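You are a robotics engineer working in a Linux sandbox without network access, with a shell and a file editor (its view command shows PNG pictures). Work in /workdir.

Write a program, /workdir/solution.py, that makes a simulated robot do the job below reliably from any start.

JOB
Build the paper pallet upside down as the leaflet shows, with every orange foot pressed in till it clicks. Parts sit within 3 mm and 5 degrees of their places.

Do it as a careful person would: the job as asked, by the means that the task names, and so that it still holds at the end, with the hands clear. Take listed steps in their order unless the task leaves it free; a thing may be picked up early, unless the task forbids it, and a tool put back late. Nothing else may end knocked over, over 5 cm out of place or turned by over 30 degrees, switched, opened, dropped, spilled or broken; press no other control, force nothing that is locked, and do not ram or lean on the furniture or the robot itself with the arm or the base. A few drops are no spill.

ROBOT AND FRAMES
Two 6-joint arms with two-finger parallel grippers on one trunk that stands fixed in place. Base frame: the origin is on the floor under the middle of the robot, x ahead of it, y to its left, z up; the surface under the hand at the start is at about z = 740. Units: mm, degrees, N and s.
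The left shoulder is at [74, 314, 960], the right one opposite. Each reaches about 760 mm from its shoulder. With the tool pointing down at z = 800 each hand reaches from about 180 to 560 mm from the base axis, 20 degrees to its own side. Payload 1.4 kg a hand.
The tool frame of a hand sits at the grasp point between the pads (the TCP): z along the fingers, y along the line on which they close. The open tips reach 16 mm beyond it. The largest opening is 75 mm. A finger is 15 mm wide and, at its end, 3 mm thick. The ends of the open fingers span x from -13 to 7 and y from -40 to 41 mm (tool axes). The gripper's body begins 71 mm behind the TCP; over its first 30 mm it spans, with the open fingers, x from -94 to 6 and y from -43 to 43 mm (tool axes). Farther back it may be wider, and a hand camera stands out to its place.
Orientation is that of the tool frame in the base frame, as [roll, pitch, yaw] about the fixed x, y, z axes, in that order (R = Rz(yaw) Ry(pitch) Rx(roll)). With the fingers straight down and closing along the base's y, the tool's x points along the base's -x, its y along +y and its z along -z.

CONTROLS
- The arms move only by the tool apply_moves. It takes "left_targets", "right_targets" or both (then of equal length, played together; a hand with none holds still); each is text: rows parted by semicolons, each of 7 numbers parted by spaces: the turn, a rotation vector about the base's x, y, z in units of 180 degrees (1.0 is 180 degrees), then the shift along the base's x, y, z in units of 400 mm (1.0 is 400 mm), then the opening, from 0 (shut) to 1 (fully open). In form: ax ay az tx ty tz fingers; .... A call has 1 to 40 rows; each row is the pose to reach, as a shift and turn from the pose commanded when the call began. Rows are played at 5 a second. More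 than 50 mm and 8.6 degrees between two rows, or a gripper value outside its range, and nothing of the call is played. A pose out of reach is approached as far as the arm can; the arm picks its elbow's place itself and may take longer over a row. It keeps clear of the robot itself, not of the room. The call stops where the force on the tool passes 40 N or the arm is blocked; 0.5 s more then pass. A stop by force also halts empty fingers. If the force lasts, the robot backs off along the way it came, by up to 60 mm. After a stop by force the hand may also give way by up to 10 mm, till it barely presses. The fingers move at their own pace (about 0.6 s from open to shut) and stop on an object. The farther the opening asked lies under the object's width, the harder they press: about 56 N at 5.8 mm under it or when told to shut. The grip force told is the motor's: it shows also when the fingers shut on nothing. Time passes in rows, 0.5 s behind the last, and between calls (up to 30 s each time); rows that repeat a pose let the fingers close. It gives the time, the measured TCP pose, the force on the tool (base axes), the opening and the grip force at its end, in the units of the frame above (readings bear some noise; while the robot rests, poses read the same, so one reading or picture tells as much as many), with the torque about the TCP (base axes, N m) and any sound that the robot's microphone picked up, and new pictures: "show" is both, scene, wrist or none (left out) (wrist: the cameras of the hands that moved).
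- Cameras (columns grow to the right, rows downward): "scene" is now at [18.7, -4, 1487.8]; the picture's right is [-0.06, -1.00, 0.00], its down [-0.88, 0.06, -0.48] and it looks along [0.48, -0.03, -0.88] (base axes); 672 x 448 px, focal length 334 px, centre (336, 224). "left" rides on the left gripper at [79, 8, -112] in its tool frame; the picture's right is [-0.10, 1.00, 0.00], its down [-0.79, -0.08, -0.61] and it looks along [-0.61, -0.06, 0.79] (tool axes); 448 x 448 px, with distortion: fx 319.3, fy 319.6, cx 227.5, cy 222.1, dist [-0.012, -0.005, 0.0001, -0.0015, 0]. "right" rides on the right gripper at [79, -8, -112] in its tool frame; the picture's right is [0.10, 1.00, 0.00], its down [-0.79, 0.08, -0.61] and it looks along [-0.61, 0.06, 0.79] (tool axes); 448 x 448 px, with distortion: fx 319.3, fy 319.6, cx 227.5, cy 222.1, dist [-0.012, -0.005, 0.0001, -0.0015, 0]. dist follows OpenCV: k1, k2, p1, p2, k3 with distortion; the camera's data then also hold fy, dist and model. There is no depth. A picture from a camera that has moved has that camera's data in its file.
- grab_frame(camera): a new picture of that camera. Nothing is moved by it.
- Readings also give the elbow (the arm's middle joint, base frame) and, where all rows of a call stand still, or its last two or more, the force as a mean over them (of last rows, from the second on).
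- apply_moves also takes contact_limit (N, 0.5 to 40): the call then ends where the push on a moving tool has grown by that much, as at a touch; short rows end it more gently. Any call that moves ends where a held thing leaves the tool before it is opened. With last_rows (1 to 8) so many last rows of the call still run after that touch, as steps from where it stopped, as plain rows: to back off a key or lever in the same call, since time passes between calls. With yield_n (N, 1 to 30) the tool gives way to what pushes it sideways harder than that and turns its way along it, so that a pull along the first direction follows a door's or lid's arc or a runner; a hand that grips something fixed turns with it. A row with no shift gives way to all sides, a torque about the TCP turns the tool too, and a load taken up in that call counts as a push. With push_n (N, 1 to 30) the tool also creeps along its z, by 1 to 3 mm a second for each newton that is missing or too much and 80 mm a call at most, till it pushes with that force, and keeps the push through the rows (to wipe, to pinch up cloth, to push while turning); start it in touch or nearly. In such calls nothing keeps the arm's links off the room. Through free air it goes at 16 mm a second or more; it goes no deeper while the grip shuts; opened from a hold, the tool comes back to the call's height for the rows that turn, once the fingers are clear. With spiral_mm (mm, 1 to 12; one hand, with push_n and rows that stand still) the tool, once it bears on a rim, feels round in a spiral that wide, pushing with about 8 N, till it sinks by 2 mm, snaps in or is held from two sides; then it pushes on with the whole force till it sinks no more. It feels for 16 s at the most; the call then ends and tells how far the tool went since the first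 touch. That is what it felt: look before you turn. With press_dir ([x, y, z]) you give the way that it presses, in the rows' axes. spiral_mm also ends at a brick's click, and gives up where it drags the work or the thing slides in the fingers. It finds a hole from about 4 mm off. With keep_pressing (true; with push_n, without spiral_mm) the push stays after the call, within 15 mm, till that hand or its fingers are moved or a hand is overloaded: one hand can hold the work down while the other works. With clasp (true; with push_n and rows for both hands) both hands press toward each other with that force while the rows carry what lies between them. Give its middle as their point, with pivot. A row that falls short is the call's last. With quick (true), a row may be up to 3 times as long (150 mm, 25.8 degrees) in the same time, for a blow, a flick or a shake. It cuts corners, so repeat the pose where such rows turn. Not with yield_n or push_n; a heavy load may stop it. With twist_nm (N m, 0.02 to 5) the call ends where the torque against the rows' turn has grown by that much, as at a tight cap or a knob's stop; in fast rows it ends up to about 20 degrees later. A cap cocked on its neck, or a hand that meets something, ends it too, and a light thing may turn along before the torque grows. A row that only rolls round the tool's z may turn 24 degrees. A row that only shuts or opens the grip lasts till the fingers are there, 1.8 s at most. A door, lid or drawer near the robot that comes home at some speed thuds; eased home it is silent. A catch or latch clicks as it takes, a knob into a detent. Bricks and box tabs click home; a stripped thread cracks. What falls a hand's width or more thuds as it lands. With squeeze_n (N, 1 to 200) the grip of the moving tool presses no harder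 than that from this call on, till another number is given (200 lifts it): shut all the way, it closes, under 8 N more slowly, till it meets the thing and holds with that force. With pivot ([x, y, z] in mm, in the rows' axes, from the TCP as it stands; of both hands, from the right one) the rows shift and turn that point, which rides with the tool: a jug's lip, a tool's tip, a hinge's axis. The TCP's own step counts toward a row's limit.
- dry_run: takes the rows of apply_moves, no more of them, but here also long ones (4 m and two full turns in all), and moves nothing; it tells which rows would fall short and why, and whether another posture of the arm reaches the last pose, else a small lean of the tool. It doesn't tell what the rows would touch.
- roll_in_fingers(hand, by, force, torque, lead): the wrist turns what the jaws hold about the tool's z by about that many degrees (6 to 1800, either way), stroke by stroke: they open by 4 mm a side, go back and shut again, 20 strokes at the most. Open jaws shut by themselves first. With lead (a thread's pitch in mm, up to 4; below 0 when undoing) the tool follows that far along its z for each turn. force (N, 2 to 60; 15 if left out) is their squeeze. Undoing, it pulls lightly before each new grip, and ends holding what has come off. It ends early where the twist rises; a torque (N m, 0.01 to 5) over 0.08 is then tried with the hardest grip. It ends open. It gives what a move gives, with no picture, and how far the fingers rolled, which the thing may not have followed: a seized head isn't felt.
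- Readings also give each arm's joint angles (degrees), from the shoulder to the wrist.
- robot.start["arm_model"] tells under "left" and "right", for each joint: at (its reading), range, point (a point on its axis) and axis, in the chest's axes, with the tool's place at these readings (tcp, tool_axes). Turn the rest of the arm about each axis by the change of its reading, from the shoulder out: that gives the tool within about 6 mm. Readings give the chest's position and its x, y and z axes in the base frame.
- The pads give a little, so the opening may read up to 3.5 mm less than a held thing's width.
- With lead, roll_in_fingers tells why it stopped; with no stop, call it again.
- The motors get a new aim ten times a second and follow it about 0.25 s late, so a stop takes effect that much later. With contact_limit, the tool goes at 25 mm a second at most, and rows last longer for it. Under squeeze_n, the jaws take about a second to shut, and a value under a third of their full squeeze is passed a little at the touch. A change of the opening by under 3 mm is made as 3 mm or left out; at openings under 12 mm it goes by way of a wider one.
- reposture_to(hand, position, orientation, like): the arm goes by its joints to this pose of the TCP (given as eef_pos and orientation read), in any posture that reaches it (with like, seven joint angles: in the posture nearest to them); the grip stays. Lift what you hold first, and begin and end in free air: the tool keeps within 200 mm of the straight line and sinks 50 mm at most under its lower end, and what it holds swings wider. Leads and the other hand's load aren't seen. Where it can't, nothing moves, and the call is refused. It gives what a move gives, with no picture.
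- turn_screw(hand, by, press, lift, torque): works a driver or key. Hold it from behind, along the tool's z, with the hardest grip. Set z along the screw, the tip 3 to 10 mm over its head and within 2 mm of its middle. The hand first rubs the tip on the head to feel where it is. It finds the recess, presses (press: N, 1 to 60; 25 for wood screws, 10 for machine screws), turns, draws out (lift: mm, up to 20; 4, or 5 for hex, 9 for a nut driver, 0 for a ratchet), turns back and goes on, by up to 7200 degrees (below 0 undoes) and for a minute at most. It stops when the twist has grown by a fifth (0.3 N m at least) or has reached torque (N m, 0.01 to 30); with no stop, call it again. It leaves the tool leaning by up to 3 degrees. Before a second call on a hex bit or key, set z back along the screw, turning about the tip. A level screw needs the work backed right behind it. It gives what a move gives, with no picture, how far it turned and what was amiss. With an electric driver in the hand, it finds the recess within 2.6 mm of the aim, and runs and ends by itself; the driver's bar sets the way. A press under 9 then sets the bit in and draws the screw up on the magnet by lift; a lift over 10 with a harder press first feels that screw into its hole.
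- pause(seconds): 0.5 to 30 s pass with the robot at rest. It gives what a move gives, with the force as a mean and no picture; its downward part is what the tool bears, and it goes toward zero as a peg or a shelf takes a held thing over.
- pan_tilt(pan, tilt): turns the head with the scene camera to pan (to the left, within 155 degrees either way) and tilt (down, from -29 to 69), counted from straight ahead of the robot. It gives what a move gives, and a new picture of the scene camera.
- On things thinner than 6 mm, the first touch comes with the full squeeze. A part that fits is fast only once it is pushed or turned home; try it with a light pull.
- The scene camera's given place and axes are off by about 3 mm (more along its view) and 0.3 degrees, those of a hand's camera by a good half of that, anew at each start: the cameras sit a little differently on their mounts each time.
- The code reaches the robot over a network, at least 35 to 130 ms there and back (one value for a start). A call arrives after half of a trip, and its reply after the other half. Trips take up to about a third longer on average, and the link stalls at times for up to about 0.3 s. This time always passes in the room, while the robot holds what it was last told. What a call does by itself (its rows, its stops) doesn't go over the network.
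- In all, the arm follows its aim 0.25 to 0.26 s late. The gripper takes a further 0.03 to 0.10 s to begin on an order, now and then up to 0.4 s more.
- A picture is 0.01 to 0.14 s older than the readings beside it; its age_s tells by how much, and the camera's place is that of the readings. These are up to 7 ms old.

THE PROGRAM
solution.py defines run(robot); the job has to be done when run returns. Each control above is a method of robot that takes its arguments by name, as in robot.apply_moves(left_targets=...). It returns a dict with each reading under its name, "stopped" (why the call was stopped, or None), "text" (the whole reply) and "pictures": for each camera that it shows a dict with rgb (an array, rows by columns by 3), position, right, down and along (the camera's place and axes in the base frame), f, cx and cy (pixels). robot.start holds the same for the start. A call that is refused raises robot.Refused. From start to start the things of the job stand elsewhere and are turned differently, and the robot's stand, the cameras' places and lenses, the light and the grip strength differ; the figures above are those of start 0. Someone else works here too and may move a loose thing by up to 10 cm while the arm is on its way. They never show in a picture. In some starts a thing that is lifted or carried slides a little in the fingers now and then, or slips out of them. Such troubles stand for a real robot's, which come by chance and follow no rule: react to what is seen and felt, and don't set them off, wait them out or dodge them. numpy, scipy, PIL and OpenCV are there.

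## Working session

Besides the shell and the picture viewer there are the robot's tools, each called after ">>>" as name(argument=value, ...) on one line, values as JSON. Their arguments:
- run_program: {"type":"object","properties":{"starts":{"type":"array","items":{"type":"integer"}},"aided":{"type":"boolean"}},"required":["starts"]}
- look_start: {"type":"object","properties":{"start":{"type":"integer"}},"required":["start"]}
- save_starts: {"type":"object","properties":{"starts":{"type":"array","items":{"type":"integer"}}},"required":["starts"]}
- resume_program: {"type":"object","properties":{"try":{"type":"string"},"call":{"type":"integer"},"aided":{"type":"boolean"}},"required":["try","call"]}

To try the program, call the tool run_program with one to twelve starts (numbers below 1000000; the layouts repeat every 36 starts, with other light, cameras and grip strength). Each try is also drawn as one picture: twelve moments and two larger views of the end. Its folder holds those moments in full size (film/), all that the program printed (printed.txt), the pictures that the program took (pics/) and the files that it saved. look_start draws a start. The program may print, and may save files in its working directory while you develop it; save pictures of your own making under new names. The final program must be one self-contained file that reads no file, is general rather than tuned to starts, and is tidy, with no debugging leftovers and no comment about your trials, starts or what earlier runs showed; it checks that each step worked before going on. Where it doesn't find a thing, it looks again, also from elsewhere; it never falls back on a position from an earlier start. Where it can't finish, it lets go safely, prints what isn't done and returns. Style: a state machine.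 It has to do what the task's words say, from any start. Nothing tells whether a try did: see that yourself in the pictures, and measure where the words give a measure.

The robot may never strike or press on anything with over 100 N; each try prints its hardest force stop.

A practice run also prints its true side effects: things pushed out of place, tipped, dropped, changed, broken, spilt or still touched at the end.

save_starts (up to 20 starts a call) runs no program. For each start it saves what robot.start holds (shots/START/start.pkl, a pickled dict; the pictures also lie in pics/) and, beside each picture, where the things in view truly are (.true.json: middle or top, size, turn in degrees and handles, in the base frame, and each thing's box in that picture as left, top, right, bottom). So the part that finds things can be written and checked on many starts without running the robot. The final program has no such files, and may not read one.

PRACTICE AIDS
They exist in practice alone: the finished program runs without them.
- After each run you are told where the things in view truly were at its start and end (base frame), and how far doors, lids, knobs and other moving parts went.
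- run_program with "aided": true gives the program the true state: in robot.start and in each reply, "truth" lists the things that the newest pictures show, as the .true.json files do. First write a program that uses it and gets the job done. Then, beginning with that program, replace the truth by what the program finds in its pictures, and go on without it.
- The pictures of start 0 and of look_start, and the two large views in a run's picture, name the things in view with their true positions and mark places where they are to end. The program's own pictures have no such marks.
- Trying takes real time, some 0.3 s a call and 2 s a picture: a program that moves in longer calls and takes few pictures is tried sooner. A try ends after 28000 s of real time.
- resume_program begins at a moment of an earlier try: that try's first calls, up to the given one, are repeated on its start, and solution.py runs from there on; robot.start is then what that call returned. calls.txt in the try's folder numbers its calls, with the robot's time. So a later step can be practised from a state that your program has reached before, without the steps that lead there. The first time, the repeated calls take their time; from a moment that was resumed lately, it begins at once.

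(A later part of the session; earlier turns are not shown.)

```bash
cd /workdir; cat src/i_hand.py
```

```text
# -------------------------------------------------------------------- hand

PARKED = np.array([-75.0, 0, 95, 85, 90, -30])
SQUEEZE = 25.0
CARRY_HEIGHT = TABLE + 165  # A runner that tips in the fingers still passes over the cores.
TIP_CREEP = 7.0  # The fingertips creep outward by so much as they bear on a foot.
WIDE = (10, 6, 4, 3, 2, 2)
SWEEP = [(330, 0, 0), (480, 40, 15), (590, 150, 35), (600, 380, 35),
         (500, 580, 25), (420, 300, 5), (270, 560, 0), (250, 250, -10)]


class Entry:
    """How a kind of part goes in: tipped about its end, so that one edge catches, then slid home and set upright.

    Each step is: how far along the way the end is, how high its lowest edge, the share of the lean, the push in N.
    """

    def __init__(self, end, lean, within, steps):
        self.end, self.lean, self.within, self.steps, self.start = pose(end * UP), lean, within, steps, steps[0][0]

    def pose(self, level, way, along, height, lean=1.0):
        """The pose of the part's end: so far along the way, with its lowest edge so high."""
        edge = CORE_RADIUS * abs(math.sin(math.radians(lean * self.lean))) * np.linalg.norm(way)
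        return nudged(level @ self.end, np.r_[along * way + (height + edge) * UP, lean * self.lean * np.cross(UP, way)])


ENTRIES = {
    "core": Entry(-CORE_HALF, 12, 2.2, [(-2.5, -3, 1, 0), (1.5, -3, 1, 0), (0, -3, 0, 0)]),
    "runner": Entry(-RUNNER_HALF[2], 8, 1.2, [(1.2, 0, 1, 0), (1.2, 0, 1, 0.7), (-1, -1, 1, 1),
                                              (0, -4, -0.25, 1.5), (0, -4, 0, 2.5)]),
    "foot": Entry(-FOOT_HALF, 0, 1.4, [(0, FIRST_TOUCH["foot"] - 12, 0, 0)]),
}


class Hand(Arm):
    """An arm with its camera and the part that it holds."""

    def __init__(self, link, side, world):
        super().__init__(link, side)
        self.world = world
        self.held = self.hold = self.sight = None

    @property
    def obstacles(self):
        return [thing for thing in self.world.things if thing is not self.held] + ROBOT_BODY

    def view(self):
        """A picture from the hand with the gripper masked, and the camera's pose on the tool."""
        view, tool = self.link.view(self.side), self.tool
        mount = inverse(self.read_pose()) @ view.camera
        view.camera = tool @ mount
        finger = [(x, y, z) for z, back, front, inner, outer in finger_rows(self.width)
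                  for x in (back, front + 1) for y in (inner - 2, outer + 2)]
        finger += [(x, self.width / 2 + y, FINGER_END + 2) for x in (-7, 7) for y in (-2, 5)]
        body = [(x, y, z) for x in (-96, 8) for y in (-62, 62) for z in (-62, -90)]
        for solid in (finger, np.array(finger) * [1, -1, 1], body):
            paint(view.free, view.pixels(carry(tool, solid)), 0)
        return view, mount

    def follow_held(self, view):
        """Fits the held part's pose between the fingers, then masks it."""
        part, tool = self.held, self.tool
        axes = np.kron(np.eye(2), tool[:3, :3].T)
        part.at = tool @ self.hold
        end_on = part.kind == "foot" and angle_between(part.axis, view.eye - part.place) < 12
        spreads = ([1.5, 2, 1.5, 0.7, 1.5, 0.7],
                   [10 if part.kind == "runner" else 6, 2, 6] + ([0.7] * 3 if end_on else [3, 10, 3]))
        best_fit(view, part, [Freedom([part], tool[:3, 3], axes * np.c_[spread]) for spread in spreads], self.obstacles)
        self.hold = inverse(tool) @ part.at
        view.free[widened(view.covered_by(part), 2) > 0] = 0

    def fit_surroundings(self, view, loaded):
        """Fits the camera and the things near it, leaving out parts that don't match; also tells if most did."""
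        world, tool = self.world, self.tool
        doubt = self.calibration.doubt(self.q, self.way) + loaded * np.diag([1.5, 1.5, 2.5, 0.3, 0.3, 0.3]) ** 2
        camera = Freedom(None, tool[:3, 3], np.linalg.cholesky(doubt).T)
        parts = [part for part in world.parts
                 if part is not self.held and np.linalg.norm(part.place - tool[:3, 3]) < 300]
        screens = [thing for thing in self.obstacles if thing not in [world.deck] + parts]
        expected = 0
        for attempt in range(3):
            riders = [part for part in parts if part in world.seated()]
            freedoms = [Freedom.level([world.deck] + riders, 2, 0.5)] * world.jolted
            freedoms += [Freedom.level([part], *((0.7, 0.3) if part in riders else (3, 3))) for part in parts]
            fit = Fit(view, [world.deck] + parts, [camera] + freedoms, screens)
            (fit.search() if np.trace(doubt[:3, :3]) > 60 else fit).refine(WIDE)
            if riders and self.held and self.held.kind == "runner":
                self.check_rim(fit, min(riders, key=lambda part: np.linalg.norm(part.place - view.eye)))
            expected = max(expected, fit.shown.sum())
            wrong = [part for part, shown in zip(parts, fit.shown[1:]) if shown > 3 and fit.count(part) < 0.55 * shown]
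            if not wrong or attempt == 2:
                break
            fit.undo()
            parts, screens = [part for part in parts if part not in wrong], screens + wrong
        return fit, not fit.contradicts(world.deck) and (expected < 25 or fit.matched.sum() > 0.35 * expected)

    def check_rim(self, fit, core):
        """Through a held runner's hole, one edge of a core's rim may pass for the other: tries a rim's width off."""
        if core.kind != "core" or core.distance(fit.view.eye) > 110 or fit.count(core) < 2 or fit.share(core) > 0.7:
            return
        first = fit.amounts
        step = np.linalg.solve(fit.freedoms[0].twists, np.r_[(CORE_RADIUS - CORE_BORE) * self.held.at[:3, 0], 0, 0, 0])
        for sense in (-1, 1, 0):
            fit.apply(first + sense * np.pad(step, (0, len(first) - 6)))
            if fit.refine().share(core) > 0.8:
                break
        say("   rim", sense, fit.count(core), fit.share(core))  #DEV

    def look(self, loaded=False):
        """Learns from a picture where the tool and the things round it truly are; looks twice if it makes no sense."""
        world, deck_before, trust = self.world, self.world.deck.at, self.calibration.P.copy()
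        for last in (False, True):
            view, mount = self.view()
            if self.held:
                self.follow_held(view)
            fit, plausible = self.fit_surroundings(view, loaded)
            note("look", view, fit)  #DEV
            say("   look" + " IMPLAUSIBLE" * (not plausible), " ".join("%s%d/%d" % (p.kind[0], m, s) for p, m, s in zip(fit.parts, fit.matched, fit.shown) if s), twist_between(self.tool, view.camera @ inverse(mount)))  #DEV
            if plausible or last:
                break
            fit.undo()
            self.calibration.distrust()
            self.link.call("pause", seconds=0.5)
        vague = last and fit.matched.sum() < 50
        if vague or fit.contradicts(world.deck):
            fit.undo()
            self.calibration.P = trust
        if fit.contradicts(world.deck):
            raise Mishap("the deck is not where it was")
        seen, self.sight = view.camera @ inverse(mount), fit
        for part in world.seated():
            if part not in fit.parts:
                part.at = world.deck.at @ inverse(deck_before) @ part.at
        if not loaded and not vague:
            self.calibration.learn(self.q, self.way, seen, fit.covariance(fit.freedoms[0]))
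        if self.held:
            self.held.at = seen @ self.hold

    def match(self, part):
        """The share of a part's edges that the last picture bears out."""
        guess, others = Part(part.kind, part.at), [thing for thing in self.obstacles if thing is not part]
        return Fit(self.sight.view, [guess], [Freedom.level([guess], 1.5, 1.5)], others).refine((4, 3, 2)).share(guess)

    def inspect(self, part):
        """Fits a part to the last picture, allowing that it is raised or tilted; tells whether it is there."""
        tilt, slot = 2 if part.kind == "runner" else 6, self.world.slot_at(part)
        best = (0.0, part.at)
        for at in [part.at] + ([nearest_pose(part, at) for at in slot.guesses()] if slot else []):
            part.at = at
            freedoms = [Freedom.level([part], 1.5, 0.7, 0.5), Freedom.level([part], 3, 2, 4, tilt),
                        Freedom.level([part], 7, 4, 5, 2 * tilt)]
            share = best_fit(self.sight.view, part, freedoms[part.kind == "runner":], self.obstacles)
            best = (share, part.at) if share > best[0] + 0.07 else best
            if best[0] > 0.75:
                break
        part.at = best[1]
        return best[0] > (0.8 if slot and slot.kind == "core" and slot.shows(self.sight.view) else 0.6)

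    def inspect_propped(self, part):
        """Tries whether a part lies on or against others; tells whether it was found so."""
        best = (0.6, None)
        for at in part.propped():
            guess = Part(part.kind, at)
            fit = Fit(self.sight.view, [guess], [Freedom.level([guess], 5, 4, 7, 8)],
                      [thing for thing in self.world.things if thing is not part]).refine(WIDE)
            if fit.count(guess) > 25 and guess.bottom > TABLE - 6:
                best = max(best, (fit.share(guess), guess.at), key=lambda match: match[0])
        say("   propped", best[0], best[1] is not None and twist_between(part.at, best[1]))  #DEV
        if best[1] is not None:
            part.at, part.seen_from = best[1], None
        return best[1] is not None

    def find(self, part):
        """Makes sure where a loose part lies; one that is not there is forgotten."""
        self.look()
        world, slot = self.world, self.world.slot_at(part)
        if not slot:
            if part in self.sight.parts and self.sight.share(part) > 0.7:
                return
            others = [thing for thing in world.things if thing is not part]
            survey = Survey(self.sight.view, world.outline)
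            evidence = survey.evidence(part.kind, others)
            found, quality = survey.likeliest(part.kind, evidence, world.ground(part.place), others)
            say("   refound", quality, found and (found.place, found.axis))  #DEV
            if quality > 0.72:
                part.at = nearest_pose(part, found.at)
                return
        if not self.inspect(part) and not self.inspect_propped(part):
            world.forget(part)
            world.doubted.append(part.place)
            if slot:
                slot.seen_empty = True
            raise Mishap("a %s is not where it was" % part.kind)

    def sweep(self):
        """Looks over this side of the table from above for the missing parts, till one is found."""
        world, known = self.world, len(self.world.parts)
        for x, y, lean in SWEEP:
            if len(world.parts) > known:
                break
            place = np.array([x, y * SIDES[self.side], TABLE + 200])
            tool = pose(place, rot_z(heading(place - arm_base(self.side))) @ rot_y(-lean) @ DOWN)
            if np.isfinite(reach_costs(self, tool[None], self.opening, self.obstacles)[0]):
                self.travel(tool)
                self.look()
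                world.seek_parts(Survey(self.sight.view, world.outline))
        self.park()

    def travel(self, goal):
        """Goes to a tool pose by the lowest way that keeps clear of all things."""
        balls = hand_balls(self.side, max(self.width, self.opening))
        if self.held:
            load = part_balls(self.held)
            balls = np.vstack([balls, np.c_[carry(self.hold, load[:, :3]), load[:, 3]]])
        start, ways = self.tool, []
        lowest = CARRY_HEIGHT if self.held and self.held.kind == "runner" else min(start[2, 3], goal[2, 3])
        for level in lowest + np.arange(0, 301, 30):
            first, last = (raised(end, max(0.0, level - end[2, 3])) for end in (start, goal))
            rise, sink = self.line(start, first, 25), self.line(last, goal, 20)
            over = self.calibration.joints(last)
            across = list(np.linspace(rise[-1], over, 24))
            path = np.clip([self.q] + rise + across + sink, JOINT_LOW + 2, JOINT_HIGH - 2)
            tools = np.array([self.calibration.tool(q) for q in path])
            gaps = clearance(tools, balls, self.obstacles)
            run = np.r_[0, np.cumsum(np.linalg.norm(np.diff(tools[:, :3, 3], axis=0), axis=1))]
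            wanted = np.minimum(22, np.minimum(gaps[0] + 0.15 * run, gaps[-1] + 0.15 * (run[-1] - run)))
            corners = np.vstack([path[1:len(rise) + 3], path[[-len(sink) - 1]], path[-len(sink) - 1:]])
            ways.append(((gaps - wanted).min(), corners))
            if ways[-1][0] > -2:
                break
        lack, path = max(ways, key=lambda way: way[0])
        if lack < -2: say("   tight way", round(lack, 1))  #DEV
        if lack < -18:
            raise Mishap("the %s arm finds no clear way" % self.side)
        self.follow(path, rest=2)

    def park(self):
        if np.abs(self.q - PARKED).max() > 5:
            self.travel(self.calibration.tool(PARKED))
        if self.held:
            self.held.at = self.tool @ self.hold

    def approach(self, goal, within):
        """Goes in to a pose, and once more with most of its miss taken off if it comes to rest too far from it."""
        start = self.tool
        self.glide(goal, 6, free=False)
        miss = goal[:3, 3] - self.tool[:3, 3]
        say("   approach", miss)  #DEV
        if np.linalg.norm(miss) > within:
            self.glide(nudged(goal, 0.6 * twist_between(goal, start)), 8, free=False)
            self.glide(shifted(goal, np.clip(0.65 * miss, -6, 6)), 6, free=False)
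            say("   again", goal[:3, 3] - self.tool[:3, 3])  #DEV

    def take(self, transfer):
        """Grips and lifts the part that has just been found."""
        part, grasp = transfer.part, transfer.grasp
        grip = inverse(transfer.origin) @ transfer.take
        goal, change = part.at @ grip, twist_between(transfer.origin, part.at)
        way_in = np.array([goal, backed_off(goal, 0.35)])
        gap = clearance(way_in, hand_balls(self.side, self.opening), self.obstacles).min()
        say("   found", change, "gap", round(gap, 1))  #DEV
        beyond = np.linalg.norm(self.calibration.overreach(goal))
        if np.linalg.norm(change[:3]) > 20 or np.linalg.norm(change[3:]) > 15 or gap < -3 or beyond > 6:
            raise Mishap("a %s lies otherwise than planned" % part.kind)
        before = self.match(part)
        self.glide(backed_off(goal, 0.35))
        self.look()
        if self.match(part) < 0.7 * before:
            raise Mishap("a %s is gone from before the fingers" % part.kind)
        self.approach(part.at @ grip, 3.0)
        self.grip(0, 6, squeeze_n=SQUEEZE)
        say("   gripped", self.width)  #DEV
        if not grasp.width - 7 < self.width < grasp.width + 5 + abs(grasp.skew) / 3:
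            self.let_go(grasp.opening)
            raise Mishap("the fingers missed a %s" % part.kind)
        self.held, self.hold = part, inverse(self.tool) @ part.at
        self.hold = nudged(self.hold, np.r_[0, -self.hold[1, 3], 0, 0, 0, 0] * (not grasp.skew))
        self.lift()
        self.look()

    def lift(self):
        """Lifts the held part; a lying one is first drawn out from under any runner that overhangs it."""
        part, out = self.held, self.tool
        points, lying = np.vstack(part.hulls()), abs(part.axis[2]) < 0.6
        roofs = [roof for roof in self.world.seated()
                 if lying and roof.kind == "runner" and roof.place[2] > part.place[2] + 15]
        shifts = np.array([length * way for length in range(0, 61, 10) for way in SPINS[::2, :3, 0]])
        free = [all(roof.distance((points + by) * [1, 1, 0] + roof.place * UP).min() > 2 for roof in roofs)
                for by in shifts]
        if any(free) and not free[0]:
            tools = np.array([shifted(out, by + 3 * UP) for by in shifts[free]])
            gaps = clearance(tools, hand_balls(self.side, self.width), self.world.seated())
            out = tools[(np.linalg.norm(shifts[free], axis=1) - 5 * np.minimum(gaps, 3)).argmin()]
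            say("   drawn out", (out - self.tool)[:3, 3])  #DEV
            self.glide(out, 5, free=False)
        self.glide(raised(out, 70))

    def let_go(self, opening):
        self.held = None
        self.grip(opening)
        self.glide(backed_off(self.tool))

    def unload(self):
        """As a last resort, lowers what is held over the deck till it touches, and lets go."""
        place = self.world.deck.place + [-60, 80 * SIDES[self.side], 200]
        with suppress(Mishap):
            self.travel(pose(place, rot_z(heading(place - arm_base(self.side))) @ rot_y(-15) @ DOWN))
            drop = Part(self.held.kind, self.tool @ self.hold).bottom - self.world.ground(place)[2]
            self.play(self.line(self.tool, raised(self.tool, -drop), 5), contact_limit=12)
        self.let_go(72)

    def check_room(self, goal):
        """Makes sure that the hand, as it now holds its part, can bring it to this pose."""
        tool = goal @ inverse(self.hold)
        gap = clearance(tool[None], hand_balls(self.side, self.width), self.obstacles)[0]
        say("   room", round(gap, 1), np.linalg.norm(self.calibration.overreach(tool)))  #DEV
        if gap < -5 or np.linalg.norm(self.calibration.overreach(tool)) > 8:
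            raise Mishap("a %s lies awkwardly in the fingers" % self.held.kind)

    def set_down(self, goal, put, opening):
        """Puts the held part down on a level surface, much as planned."""
        part = self.held
        self.travel(raised(put, 45))
        self.look()
        rest = Part(part.kind, put @ self.hold)
        if abs(goal[2, 2]) > 0.9:
            rest.at = nearest_pose(rest, goal)
        floor = Part(part.kind, goal).bottom
        rest.at = raised(rest.at, floor - rest.bottom)
        self.check_room(rest.at)
        for sink in (3, 8):
            self.glide(raised(rest.at, -sink) @ inverse(self.hold), 5, free=False)
            self.look(loaded=True)
            say("   down", twist_between(rest.at, part.at), round(part.bottom - floor, 1))  #DEV
            if part.bottom < floor + 3:
                break
        part.at = part.at_rest(floor)
        self.let_go(opening)

    def way_in(self, slot):
        """The direction in which the held part can best be tipped over its slot; zero if in none."""
        level, entry = nearest_pose(self.held, slot.aim), ENTRIES[slot.kind]
        ways = [sense * level[:3, 1] for sense in (-1, 1)] if slot.kind == "runner" else SPINS[::2, :3, 0]
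        tools = np.array([entry.pose(level, way, 0, 0) for way in ways]) @ inverse(self.hold @ entry.end)
        costs = reach_costs(self, tools, self.width, self.obstacles)
        return ways[costs.argmin()] if entry.lean and np.isfinite(costs.min()) else np.zeros(3)

    def seat(self, slot, put):
        """Brings the held part into its slot, trying again with each miss taken off; tells whether it is in."""
        part, entry, touch = self.held, ENTRIES[slot.kind], FIRST_TOUCH[slot.kind]
        self.travel(raised(put, touch + 45))
        self.look()
        way, offset, misses, tries = self.way_in(slot), np.zeros(6), 0, 0
        say("   way", way, way @ self.tool[:3, :3])  #DEV
        for attempt in range(20):
            level = slot.trial(part, tries)
            self.check_room(level)
            command = nudged(entry.pose(level, way, entry.start, touch + 4), offset) @ inverse(self.hold @ entry.end)
            joints = self.calibration.joints(command)
            self.descend(command, 16)
            self.look()
            level, grip = slot.trial(part, tries), inverse(self.hold @ entry.end)
            miss = twist_between(entry.pose(level, way, entry.start, touch + 4), part.at @ entry.end)
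            error = twist_between(self.calibration.tool(joints) @ inverse(grip), part.at @ entry.end)
            offset += (-error - offset) * (0.7 if attempt else 1) * [1, 1, 1, 0, 0, slot.kind == "runner"]
            off = np.linalg.norm(miss[:2]) + HOLE_OUT * abs(math.radians(miss[5])) * (slot.kind == "runner")
            say("   hover", attempt, "miss", miss, "error", error, self.force)  #DEV
            compare(self, part)  #DEV
            if error[2] > 16:
                return False
            misses += 1
            if off > entry.within * (0.8 + 0.2 * misses):
                continue
            steps = entry.steps if way.any() else entry.steps[-1:]
            poses = [entry.pose(level, way, *step[:3]) @ grip for step in steps]
            poses = [shifted(at, miss[:3] * [1, 1, 0] * (step[0] == steps[0][0])) for at, step in zip(poses, steps)]
            self.bear_along(poses, [step[3] for step in steps])
            self.world.jolted, misses, tries = True, 0, tries + 1
            self.look(loaded=True)
            say("   peck", attempt, twist_between(nearest_pose(part, slot.aim), part.at), slot.heights(part), self.force)  #DEV
            compare(self, part)  #DEV
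            if slot.heights(part).max() < touch - (3.5 if slot.kind == "runner" else 6):
                if slot.kind == "foot":
                    self.glide(raised(poses[-1], -steps[-1][1]), 6, free=False)
                return True
            if tries > 6:
                break
        return False

    def press(self, slot, tool):
        """Presses a foot with the shut fingers, harder and harder till it clicks; tells whether it did."""
        touch = inverse(slot.part.at) @ tool
        self.opening = 0
        self.travel(backed_off(tool, 0.6))
        self.look()
        say("   foot match", self.match(slot.part), slot.shows(self.sight.view))  #DEV
        if slot.presses == 2 and not slot.alarms and self.match(slot.part) < 0.2:
            slot.alarms, slot.seen_empty = 1, True
            self.world.forget(slot.part)
            raise Mishap("a foot that does not click is not to be seen in its hole")
        middle = slot.part.at @ touch
        tool = shifted(middle, TIP_CREEP * unit((arm_base(self.side) - slot.part.place) * [1, 1, 0]))
        self.glide(raised(tool, 22))
        self.approach(raised(tool, 7), 3.5)
        self.glide(raised(self.tool, -10), 3, free=False)
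        light, clicks = self.aim, self.link.clicks
        with suppress(Mishap):  # The arm stops by itself where it can press no harder.
            for force in range(12, 37, 2 + 2 * slot.presses):
                self.play([light + self.bearing(force)] * 2)
                say("   force", force, self.force, (self.tool - middle)[:3, 3])  #DEV
                off = (self.tool - middle)[:3, 3]
                slid = np.linalg.norm(off[:2]) > 14.5 or off[2] < -13
                if self.link.clicks > clicks or slid or np.linalg.norm(self.force) > 34:
                    break
            self.play([light] * 2)
        self.glide(backed_off(tool, 0.6))
        return self.link.clicks > clicks

    def rake(self, transfer):
        """Strokes the part that has just been found toward the robot."""
        moved = transfer.part.place - transfer.origin[:3, 3]
        if np.linalg.norm(moved) > 20:
            raise Mishap("a %s lies otherwise than planned" % transfer.part.kind)
        self.glide(raised(shifted(transfer.take, moved), 25))
        self.look()
        moved = transfer.part.place - transfer.origin[:3, 3]
        self.glide(raised(shifted(transfer.take, moved), -3), 4, free=False)
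        say("   hooked", transfer.take[:3, 3] + moved - self.tool[:3, 3], self.force)  #DEV
        self.link.view(self.side)  #DEV
        self.glide(shifted(transfer.put, moved), 4, free=False)
        say("   raked", transfer.put[:3, 3] + moved - self.tool[:3, 3], self.force)  #DEV
        self.link.view(self.side)  #DEV
        self.glide(raised(self.tool, 70))

    def pull(self, transfer):
        """Draws a board along with the shut fingers in one of its holes, making up for what the wrist yields."""
        board, hook = transfer.part, inverse(transfer.origin) @ transfer.take
        self.opening = 0
        self.travel(raised(board.at @ hook, 70))
        self.look()
        hook, by = board.at @ hook, (transfer.put - transfer.take)[:3, 3]
        if np.linalg.norm((hook - transfer.take)[:3, 3]) > 20:
            raise Mishap("a %s lies otherwise than planned" % board.kind)
        self.glide(raised(hook, 35))
        self.approach(raised(hook, 20), 3.0)
        self.glide(hook, 5, free=False)
        way = unit(by)
        goal, extra = shifted(hook, by + (RECESS_RADIUS - 5) * way), 0.0
        for _ in range(3):
            self.glide(shifted(goal, extra * way), 4, free=False)
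            short = (goal - self.tool)[:3, 3] @ way
            say("   pulled", short, goal[:3, 3] - self.tool[:3, 3], self.force)  #DEV
            if short < 4:
                break
            extra = min(extra + short, 30)
        self.glide(shifted(self.tool, -8 * way), 4, free=False)
        self.glide(raised(self.tool, 80))
```

```bash
cd /workdir; cat src/b_arm.py; cat src/c_parts.py
```

```text
# --------------------------------------------------------------------- arm

class Calibration:
    """Kalman filter on how the true tool pose differs from the one that is read.

    State: joint offsets (6), passing joint errors (6), base shift and tilt (6),
    tool shift and turn (6), sag of shoulder, elbow and wrist (3) and more or less backlash (6).
    """

    PASSING = slice(6, 12)
    SPREAD = np.r_[1, 1.5, 2, 2, 2, 3, [0.18] * 6, 6, 6, 3, 0.3, 0.3, 0.01, 2, 2, 2, 0.3, 0.3, 0.01, 1, 1, 0.7,
                   [0.08] * 6]
    BACKLASH = np.array([0.17, 0.07, 0.07, 0.09, 0.09, 0.09])

    def __init__(self, side):
        self.side = side
        self.x = np.zeros(len(self.SPREAD))
        self.P = np.diag(self.SPREAD ** 2)

    @property
    def backlash(self):
        return np.maximum(self.BACKLASH + self.x[27:], 0)

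    def _joint_errors(self, q, way, x):
        sag = np.sin(np.radians(np.cumsum(q[1:4]) - [0, FOREARM_BEND, 0]))
        return x[:6] + x[self.PASSING] - (self.BACKLASH + x[27:]) * way + np.r_[0, x[24:27] * sag, 0, 0]

    def _frames(self, x):
        base = pose(arm_base(self.side))
        return nudged(base, x[12:18]) @ inverse(base), nudged(np.eye(4), x[18:24])

    def tool(self, q, way=0, x=None):
        """True tool pose at the readings q, reached with the joints moving that way."""
        x = self.x if x is None else x
        base, tool = self._frames(x)
        return base @ forward(self.side, q + self._joint_errors(q, way, x)) @ tool

    def nominal(self, T):
        base, tool = self._frames(self.x)
        return inverse(base) @ T @ inverse(tool)

    def slack(self, T):
        """How much farther the arm may stretch at true tool poses; it sways if read as far straighter than it is."""
        true, read = (np.hypot(*arm_plane(self.side, at)[2:]) for at in (T, self.nominal(T)))
        return LONGEST_REACH - np.maximum(true, read + np.maximum(np.maximum(read - true, 0) ** 2 / 34 - 1.8, 0))

    def overreach(self, T):
        """The shifts by which true tool poses lie beyond reach."""
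        azimuth, _, out, up = arm_plane(self.side, T)
        way = unit(np.stack([out * np.cos(azimuth), out * np.sin(azimuth), up], axis=-1))
        return way * np.maximum(-self.slack(T), 0)[..., None]

    def joints(self, T):
        """The readings at which the tool truly has the pose T (or a stack of poses), or comes nearest to it."""
        true = backward(self.side, self.nominal(shifted(T, -self.overreach(T))))
        sag = np.sin(np.radians(np.cumsum(true[..., 1:4], axis=-1) - [0, FOREARM_BEND, 0]))
        q = true - self.x[:6] - self.x[self.PASSING]
        q[..., 1:4] -= self.x[24:27] * sag
        return q

    def travelled(self, by):
        keep = np.ones(len(self.x))
        keep[self.PASSING] = np.exp(-np.abs(by).max() / 40 - np.minimum(np.abs(by), 1) * 0.1)
        self.x *= keep
        self.P = self.P * np.outer(keep, keep) + np.diag((1 - keep ** 2) * self.SPREAD ** 2)

    def distrust(self):
        """Allows for a larger error of the joints where the arm stands now."""
        self.P[self.PASSING, self.PASSING] += np.eye(6) * 0.6 ** 2

    def _slope(self, q, way):
        here = self.tool(q, way)
        steps = np.eye(len(self.x)) * 0.01
        return np.array([twist_between(here, self.tool(q, way, self.x + s)) for s in steps]).T / 0.01

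    def doubt(self, q, way):
        slope = self._slope(q, way)
        return slope @ self.P @ slope.T

    def learn(self, q, way, seen, doubt_after):
        """Takes in a tool pose and its covariance that were fitted from the present doubt."""
        slope = self._slope(q, way)
        before = slope @ self.P @ slope.T
        gain = self.P @ slope.T @ np.linalg.inv(before)
        for _ in range(3):
            self.x = self.x + gain @ twist_between(self.tool(q, way), seen)
        self.P = self.P - gain @ (before - doubt_after) @ gain.T


class Mishap(Exception):
    """A step did not go as meant."""


class Link:
    """The robot's controls, with the last readings and all that was heard."""

    def __init__(self, robot):
        self.robot, self.reply, self.sounds, self.arms = robot, robot.start, [], []

    def call(self, name, **arguments):
        reply = getattr(self.robot, name)(**arguments)
        logcall(name, arguments, reply)  #DEV
        if reply.get("heard"):
            self.sounds.append(str(reply["heard"]))
        if "left_eef_pos" in reply:
            self.reply = reply
            for arm in self.arms:
                arm.refresh()
        return reply

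    @property
    def clicks(self):
        return sum(sound.count("snap") for sound in self.sounds)

    def view(self, camera):
        return View(self.call("grab_frame", camera=camera)["pictures"][camera])


class Arm:
    """Moves one arm by true tool poses, leading each joint by what its friction holds back."""

    STIFFNESS = np.array([80.0, 80, 80, 10, 10, 10])

    def __init__(self, link, side):
        self.link, self.side = link, side
        self.calibration = Calibration(side)
        self.q = self._read_joints()
        self.aim, self.aim_known = self.q.copy(), True
        self.way = np.zeros(6)
        self.bias = np.array([0, -0.2, -0.1, -0.1, 0, 0])
        self.drag = np.array([0.45, 1.2, 0.8, 0.8, 0.65, 0.6])
        self.opening, self.failed_poses = 75.0, []
        link.arms.append(self)

    def _read_joints(self):
        return np.delete(np.array(self.link.reply[self.side + "_joint angles"], float), 2)

    def refresh(self):
        """Takes the joints from the pose reading, which is finer than the joint readings."""
        read = self._read_joints()
        fine = backward(self.side, self.read_pose())
        q = np.clip(fine, read - 0.06, read + 0.06) if np.all(np.abs(fine - read) < 1) else read
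        self.calibration.travelled(np.where(np.abs(q - self.q) > 0.1, q - self.q, 0))
        self.way = np.clip(self.way + (q - self.q) / 0.2, -1, 1)
        self.q = q

    def read_pose(self):
        reply = self.link.reply
        turn = Rotation.from_euler("xyz", reply[self.side + "_orientation"], degrees=True)
        return pose(reply[self.side + "_eef_pos"], turn.as_matrix())

    @property
    def tool(self):
        return self.calibration.tool(self.q, self.way)

    @property
    def width(self):
        return self.link.reply[self.side + "_width"]

    @property
    def force(self):
        return np.array(self.link.reply[self.side + "_force"])

    def _rows_between(self, last, aim):
        count = 1
        while True:
            rows = [last + (aim - last) * k / count for k in range(count + 1)]
            poses = [forward(self.side, row) for row in rows]
            steps = np.array([twist_between(a, b) for a, b in zip(poses, poses[1:])])
            shift, turn = (np.linalg.norm(part, axis=1).max() for part in (steps[:, :3], steps[:, 3:]))
            excess = max(shift / 48, turn / 8.4, np.abs(aim - last).max() / count / 10)
            if excess <= 1:
                return rows[1:]
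            count = max(count + 1, int(count * excess))

    def play(self, aims, **options):
        """Plays joint aims as rows."""
        rows = [row for last, aim in zip([self.aim] + list(aims), aims) for row in self._rows_between(last, aim)]
        for first in range(0, len(rows), 40):
            batch, origin = rows[first:first + 40], forward(self.side, self.aim)
            steps = [twist_between(origin, forward(self.side, aim)) for aim in batch]
            numbers = [(*step[3:] / 180, *step[:3] / 400, self.opening / 75) for step in steps]
            text = "; ".join(" ".join("%.5f" % number for number in row) for row in numbers)
            reply = self.link.call("apply_moves", **{self.side + "_targets": text}, **options)
            self.aim = batch[-1]
            short = any("out of reach" in key for key in reply)
            if reply["stopped"] or short:
                self.aim, self.aim_known = self.q + self.bias, False
            if reply["stopped"] or short and np.abs(steps).max() > 0.01:
                raise Mishap("the %s arm stopped: %s" % (self.side, reply["stopped"] or "out of reach"))

    def lead(self, q):
        """How far each joint's aim has to run ahead of it; the shoulder rubs harder the more it bears."""
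        out = np.linalg.norm(arm_chain(self.side, q)[1][3, :2] - arm_base(self.side)[:2])
        return self.drag * [1, max(out, 230) / 340, 1, 1, 1, 1]

    def follow(self, path, rest=1, free=True):
        """Leads the joints through these angles; in free air it learns from where they come to rest."""
        play = self.calibration.backlash
        aims, last, way, run = [], self.q - play * self.way, self.way * 0.6, np.zeros(6)
        for q in path:
            moving = np.abs(q - last) > 0.08
            run = np.where(moving, np.where(run * (q - last) > 0, run, 0) + q - last, run)
            way, last = np.where(moving, np.sign(q - last), way), np.where(moving, q, last)
            aims.append(np.clip(last + self.bias + way * (self.lead(q) + play), JOINT_LOW + 0.3, JOINT_HIGH - 0.3))
        self.play(aims + aims[-1:] * rest)
        self.way = np.where(np.abs(run) > 0.35, np.sign(run), self.way)
        if free and self.aim_known:
            miss = np.where(np.abs(way) == 1, np.clip(last + way * play - self.q, -1, 1), 0)
            self.bias += 0.3 * miss
            self.drag = np.clip(self.drag + 0.08 * way * miss, 0.2, 1.8)
        elif free:
            self.aim, self.aim_known = self.q + self.bias + way * self.lead(self.q), True

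    def line(self, start, goal, step):
        """Joint angles along the straight way between two tool poses."""
        twist = twist_between(start, goal)
        count = int(max(np.linalg.norm(twist[:3]), 4 * np.linalg.norm(twist[3:])) / step) + 1
        return list(self.calibration.joints(np.array([nudged(start, twist * k / count) for k in range(1, count + 1)])))

    def glide(self, goal, step=12.0, free=True):
        self.follow(self.line(self.tool, goal, step), free=free)

    def descend(self, goal, height):
        """Comes down to a pose from this height, each time in the same way, so that its miss repeats."""
        top = raised(goal, height)
        rise = self.line(self.tool, raised(self.tool, max(0.0, top[2, 3] - self.tool[2, 3])), 12)
        way_down = self.line(top, goal, 3.5)
        start = self.calibration.joints(top)
        still = np.abs(way_down[-1] - start) < 0.4
        aside = start - 0.8 * still * np.where(way_down[-1] - start < -0.05, -1, 1)
        self.follow(rise + [aside, aside, start] + way_down, free=False)

    def bearing(self, force):
        """The change of the joints' aims that makes the tool bear down, slantwise where that spares the weak wrist."""
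        here = forward(self.side, self.q)[:3, 3]
        moved = np.array([forward(self.side, self.q + step)[:3, 3] for step in np.eye(6) * 0.01])
        levers = (moved - here) / math.radians(0.01)
        down, out = (np.degrees(force * levers @ way / 1000 / self.STIFFNESS)
                     for way in (-UP, unit((here - arm_base(self.side)) * [1, 1, 0])))
        change = down + out * np.clip((np.clip(down[3], -5, 5) - down[3]) / out[3], -0.3, 0.3)
        return np.r_[change[:3], np.clip(change[3:], -6, 6)]

    def bear_along(self, poses, forces):
        """Leads the tool slowly through these poses, bearing down with these forces as it reaches them."""
        path, push = [], self.bearing(1.0)
        for start, goal, first, last in zip([self.tool] + poses, poses, [0] + forces, forces):
            line = self.line(start, goal, 3.5)
            line += line[-1:] * (2 * (first != last and len(line) < 3))
            path += [q + push * force for q, force in zip(line, np.linspace(first, last, len(line) + 1)[1:])]
        self.follow(path, free=False)

    def grip(self, opening, rows=4, **options):
        self.opening = opening
        self.play([self.aim] * rows, **options)


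# ------------------------------------------------------------------- parts
# Each part's frame lies in its middle. Solids are (half sizes, centre height, round).

TABLE = 740.0
CORE_RADIUS, CORE_BORE, CORE_HALF = 22.0, 18.0, 30.0
SHAFT_RADIUS, FLANGE_RADIUS, FOOT_HALF, FLANGE_UNDER = 16.8, 24.0, 41.0, 29.0
DECK_HALF, RUNNER_HALF = np.array([200.0, 150, 10]), np.array([150.0, 29, 8])
DECK_TOP = TABLE + 2 * DECK_HALF[2]
COLUMNS, HOLE_OUT = (-160.0, 0.0, 160.0), 110.0
HOLES = [(x, y) for x in COLUMNS for y in (-HOLE_OUT, HOLE_OUT)]
RECESS_DEPTH, RECESS_RADIUS, DISC_RADIUS = 10.0, 23.3, 16.3
RUNNER_HOLE, CHAMFER, RUNNER_BORE_DEPTH = 18.2, 1.2, 6.0

# For each kind, the ways it can rest: the tilt of its axis and the height of its middle.
RESTS = {"deck": [(0, DECK_HALF[2])], "runner": [(0, RUNNER_HALF[2])], "core": [(0, CORE_HALF), (90, CORE_RADIUS)],
         "foot": [(0, FOOT_HALF), (84.1, 21.0), (180, FOOT_HALF)]}

SOLIDS = {
    "deck": [(DECK_HALF, 0.0, False)],
    "runner": [(RUNNER_HALF, 0.0, False)],
    "core": [(np.array([CORE_RADIUS, CORE_RADIUS, CORE_HALF]), 0.0, True)],
    "foot": [(np.array([SHAFT_RADIUS, SHAFT_RADIUS, 35.0]), -6.0, True),
             (np.array([FLANGE_RADIUS, FLANGE_RADIUS, 6.0]), 35.0, True)],
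}

# Kinds of edge, by what tells their inner side from their outer side, and the pixels by which blur shifts each.
WARM, BRIGHT, DISC, ORANGE, GLOSS, PALE, TUBE, BORE = EDGE_KINDS = range(8)
BLEED = np.array([0.2, -0.2, 0.0, 0.0, 0.1, 0.3, 0.0, -0.2])


def circle(centre, radius, count, kind, inward=False):
    angle = (np.arange(count) + 0.5) * 2 * np.pi / count
    out = np.c_[np.cos(angle), np.sin(angle), np.zeros(count)]
    return np.c_[centre + radius * out, np.cross(UP, out), -out if inward else out, np.full(count, kind)]


def segment(start, end, outward, spacing, kind):
    start, end = np.asarray(start, float), np.asarray(end, float)
    count = max(2, int(np.linalg.norm(end - start) / spacing))
    along = (np.arange(count)[:, None] + 0.5) / count
    return np.c_[start + (end - start) * along, np.tile(np.r_[unit(end - start), unit(outward), kind], (count, 1))]


def rays_hit(solids, eye, points, grow=0.0, beyond=np.inf):
    """Which rays from the eye meet the solids, no farther than so much beyond their point."""
    way = points - eye
    reach = 1 + beyond / np.linalg.norm(way, axis=1)
    way = np.where(np.abs(way) < 1e-6, 1e-6, way)
    hit = np.zeros(len(points), bool)
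    for half, height, is_round in solids:
        origin = eye - [0, 0, height]
        a, b = (-half - grow - origin) / way, (half + grow - origin) / way
        near, far = np.minimum(a, b).max(axis=1), np.maximum(a, b).min(axis=1)
        if is_round:
            square = (way[:, :2] ** 2).sum(axis=1)
            middle = -(way[:, :2] @ origin[:2]) / square
            room = middle ** 2 - (origin[:2] @ origin[:2] - (half[0] + grow) ** 2) / square
            span = np.sqrt(np.maximum(room, 0))
            near, far = np.maximum(near, middle - span), np.minimum(far, middle + span)
        hit |= (near < far) & (far > 0) & (near < reach)
    return hit


class Part:
    """A thing on the table: its kind, its pose and the solids that it fills."""

    def __init__(self, kind, at, solids=None):
        self.kind, self.at = kind, at
        self.solids = solids or SOLIDS[kind]
        self.failures, self.seen_from, self.margin = 0, None, 0.0

    @property
    def place(self):
        return self.at[:3, 3]

    @property
    def axis(self):
        return self.at[:3, 2]

    def distance(self, points):
        """Signed distance of points from the part's surface."""
        local = (points - self.place) @ self.at[:3, :3]
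        best = np.inf
        for half, height, is_round in self.solids:
            gap = np.abs(local - [0, 0, height]) - half
            if is_round:
                gap = np.stack([np.hypot(local[..., 0], local[..., 1]) - half[0], gap[..., 2]], axis=-1)
            best = np.minimum(best, np.linalg.norm(np.maximum(gap, 0), axis=-1) + np.minimum(gap.max(axis=-1), 0))
        return best

    def hulls(self):
        """For each solid, points whose convex hull it is."""
        out = []
        for half, height, is_round in self.solids:
            ring = circle(0, 1, 16, 0)[:, :2] if is_round else np.array([[1, 1], [1, -1], [-1, 1], [-1, -1]])
            points = np.array([(x, y, z) for x, y in ring for z in (-1, 1)]) * half + height * UP
            out.append(carry(self.at, points))
        return out

    def gap_to(self, other):
        """The least distance of either's corners from the other's surface."""
        return min(first.distance(hull).min()
                   for first, second in ((self, other), (other, self)) for hull in second.hulls())

    @property
    def bottom(self):
        return min(hull[:, 2].min() for hull in self.hulls())

    def at_rest(self, floor):
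        """The pose in which the part comes to rest when it is let go on a level surface."""
        lean = angle_between(self.axis, UP)
        lean = min(lean, 180 - lean) if self.kind == "core" else lean
        tilt, height = min(RESTS[self.kind], key=lambda rest: abs(rest[0] - lean))
        way = self.axis if 0 < tilt < 180 else self.at[:3, 0]
        return pose(np.r_[self.place[:2], floor + height], rot_z(heading(way)) @ rot_y(tilt))

    def propped(self):
        """The poses, higher or with one end higher, that look much alike from where the part was first seen."""
        if self.seen_from is None:
            return []
        half = self.at[:3, 0] * RUNNER_HALF[0] if self.kind == "runner" else self.axis * FOOT_HALF
        ends = [[end + (self.seen_from - end) * up / (self.seen_from - end)[2] for up in range(-20, 61, 20)]
                for end in (self.place - half, self.place + half)]
        return [pose((a + b) / 2, swing(half, b - a) @ self.at[:3, :3]) for a in ends[0] for b in ends[1]
                if abs(np.linalg.norm(b - a) / np.linalg.norm(2 * half) - 1) < 0.15]

    def bounds(self):
        """The lowest and the highest corner of a box round the part."""
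        half = np.max([half + abs(height) * UP for half, height, _ in self.solids], axis=0)
        reach = np.abs(self.at[:3, :3]) @ half
        return self.place - reach, self.place + reach

    def hides(self, eye, points, grow, beyond):
        back = inverse(self.at)
        return rays_hit(self.solids, carry(back, eye), carry(back, points), grow, beyond)

    def edges(self, eye):
        """Points, directions, outward normals and kinds of the edges seen from the eye."""
        local_eye = carry(inverse(self.at), eye)
        rows = getattr(self, "_%s_edges" % self.kind)(local_eye)
        turn = self.at[:3, :3].T
        points, along = carry(self.at, rows[:, :3]), rows[:, 3:6] @ turn
        normal = unit(np.cross(points - eye, along))
        normal *= np.where((normal * (rows[:, 6:9] @ turn)).sum(axis=1) < 0, -1, 1)[:, None]
        return points, along, normal, rows[:, 9].astype(int)

    @staticmethod
    def _board_edges(half, eye, spacing, free_kind):
        rows = []
        for out in np.array([[1.0, 0, 0], [-1, 0, 0], [0, 1, 0], [0, -1, 0]]):
            middle, run = (out + UP) * half, np.cross(UP, out) * (half - 3)
            wall_seen = (eye - middle) @ out > 0.1 * abs(eye[2])
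            rows.append(segment(middle - run, middle + run, out, spacing, BRIGHT if wall_seen else free_kind))
        return rows

    def _deck_edges(self, eye):
        rows = self._board_edges(DECK_HALF, eye, 10, WARM)
        for hole in [np.array([x, y, DECK_HALF[2]]) for x, y in HOLES]:
            disc = circle(hole - RECESS_DEPTH * UP, DISC_RADIUS, 24, DISC, inward=True)
            at_mouth = disc[:, :3] + (eye - disc[:, :3]) * RECESS_DEPTH / (eye[2] - disc[0, 2])
            rows.append(disc[np.linalg.norm(at_mouth - hole, axis=1) < RECESS_RADIUS - 1.5])
            if np.linalg.norm(eye - hole) < 260:
                rows.append(circle(hole, RECESS_RADIUS, 24, BRIGHT, inward=True))
        return np.vstack(rows)

    def _runner_edges(self, eye):
        rows = self._board_edges(RUNNER_HALF, eye, 6, PALE)
        for x in (-HOLE_OUT, HOLE_OUT):
            mouth = np.array([x, 0, RUNNER_HALF[2] - CHAMFER / 2])
            rows.append(circle(mouth, RUNNER_HOLE + CHAMFER / 2, 24, PALE, inward=True))
        return np.vstack(rows)

    def _outline(self, eye, rims, tubes, kind):
        """The outline of a round part with these rims (height, radius) and walls (from, to, radius)."""
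        rows = [circle(height * UP, radius, 32, kind) for height, radius in rims]
        away = max(np.hypot(eye[0], eye[1]), 1e-6)
        for low, high, radius in tubes:
            if away > radius + 1:
                for sense in (-1, 1):
                    out = rot_z(heading(eye) + sense * math.degrees(math.acos(radius / away)))[:, 0]
                    rows.append(segment(radius * out + low * UP, radius * out + high * UP, out, 4, kind))
        rows = np.vstack(rows)
        normal = unit(np.cross(rows[:, :3] - eye, rows[:, 3:6]))
        normal *= np.sign((normal * (rows[:, :3] - np.clip(rows[:, 2:3], -25, 35) * UP)).sum(axis=1))[:, None]
        rows[:, 6:9] = normal
        return rows[~rays_hit(self.solids, eye, rows[:, :3] + 1.4 * normal)]

    def _core_edges(self, eye):
        rows = [self._outline(eye, [(-CORE_HALF, CORE_RADIUS), (CORE_HALF, CORE_RADIUS)],
                              [(-CORE_HALF, CORE_HALF, CORE_RADIUS)], TUBE)]
        if abs(eye[2]) - CORE_HALF > 0.3 * np.hypot(eye[0], eye[1]):
            rows.append(circle(np.sign(eye[2]) * (CORE_HALF - 0.7) * UP, CORE_BORE, 28, BORE, inward=True))
        return np.vstack(rows)

    def _foot_edges(self, eye):
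        rims = [(-FOOT_HALF, SHAFT_RADIUS - 1.5), (FLANGE_UNDER, FLANGE_RADIUS), (FOOT_HALF - 1, FLANGE_RADIUS - 0.3)]
        tubes = [(-FOOT_HALF + 4, FLANGE_UNDER, SHAFT_RADIUS), (FLANGE_UNDER, FOOT_HALF - 1, FLANGE_RADIUS)]
        rows = self._outline(eye, rims, tubes, ORANGE)
        if eye[2] > FOOT_HALF:
            rows[rows[:, 2] == FOOT_HALF - 1, 9] = GLOSS
        return rows
```

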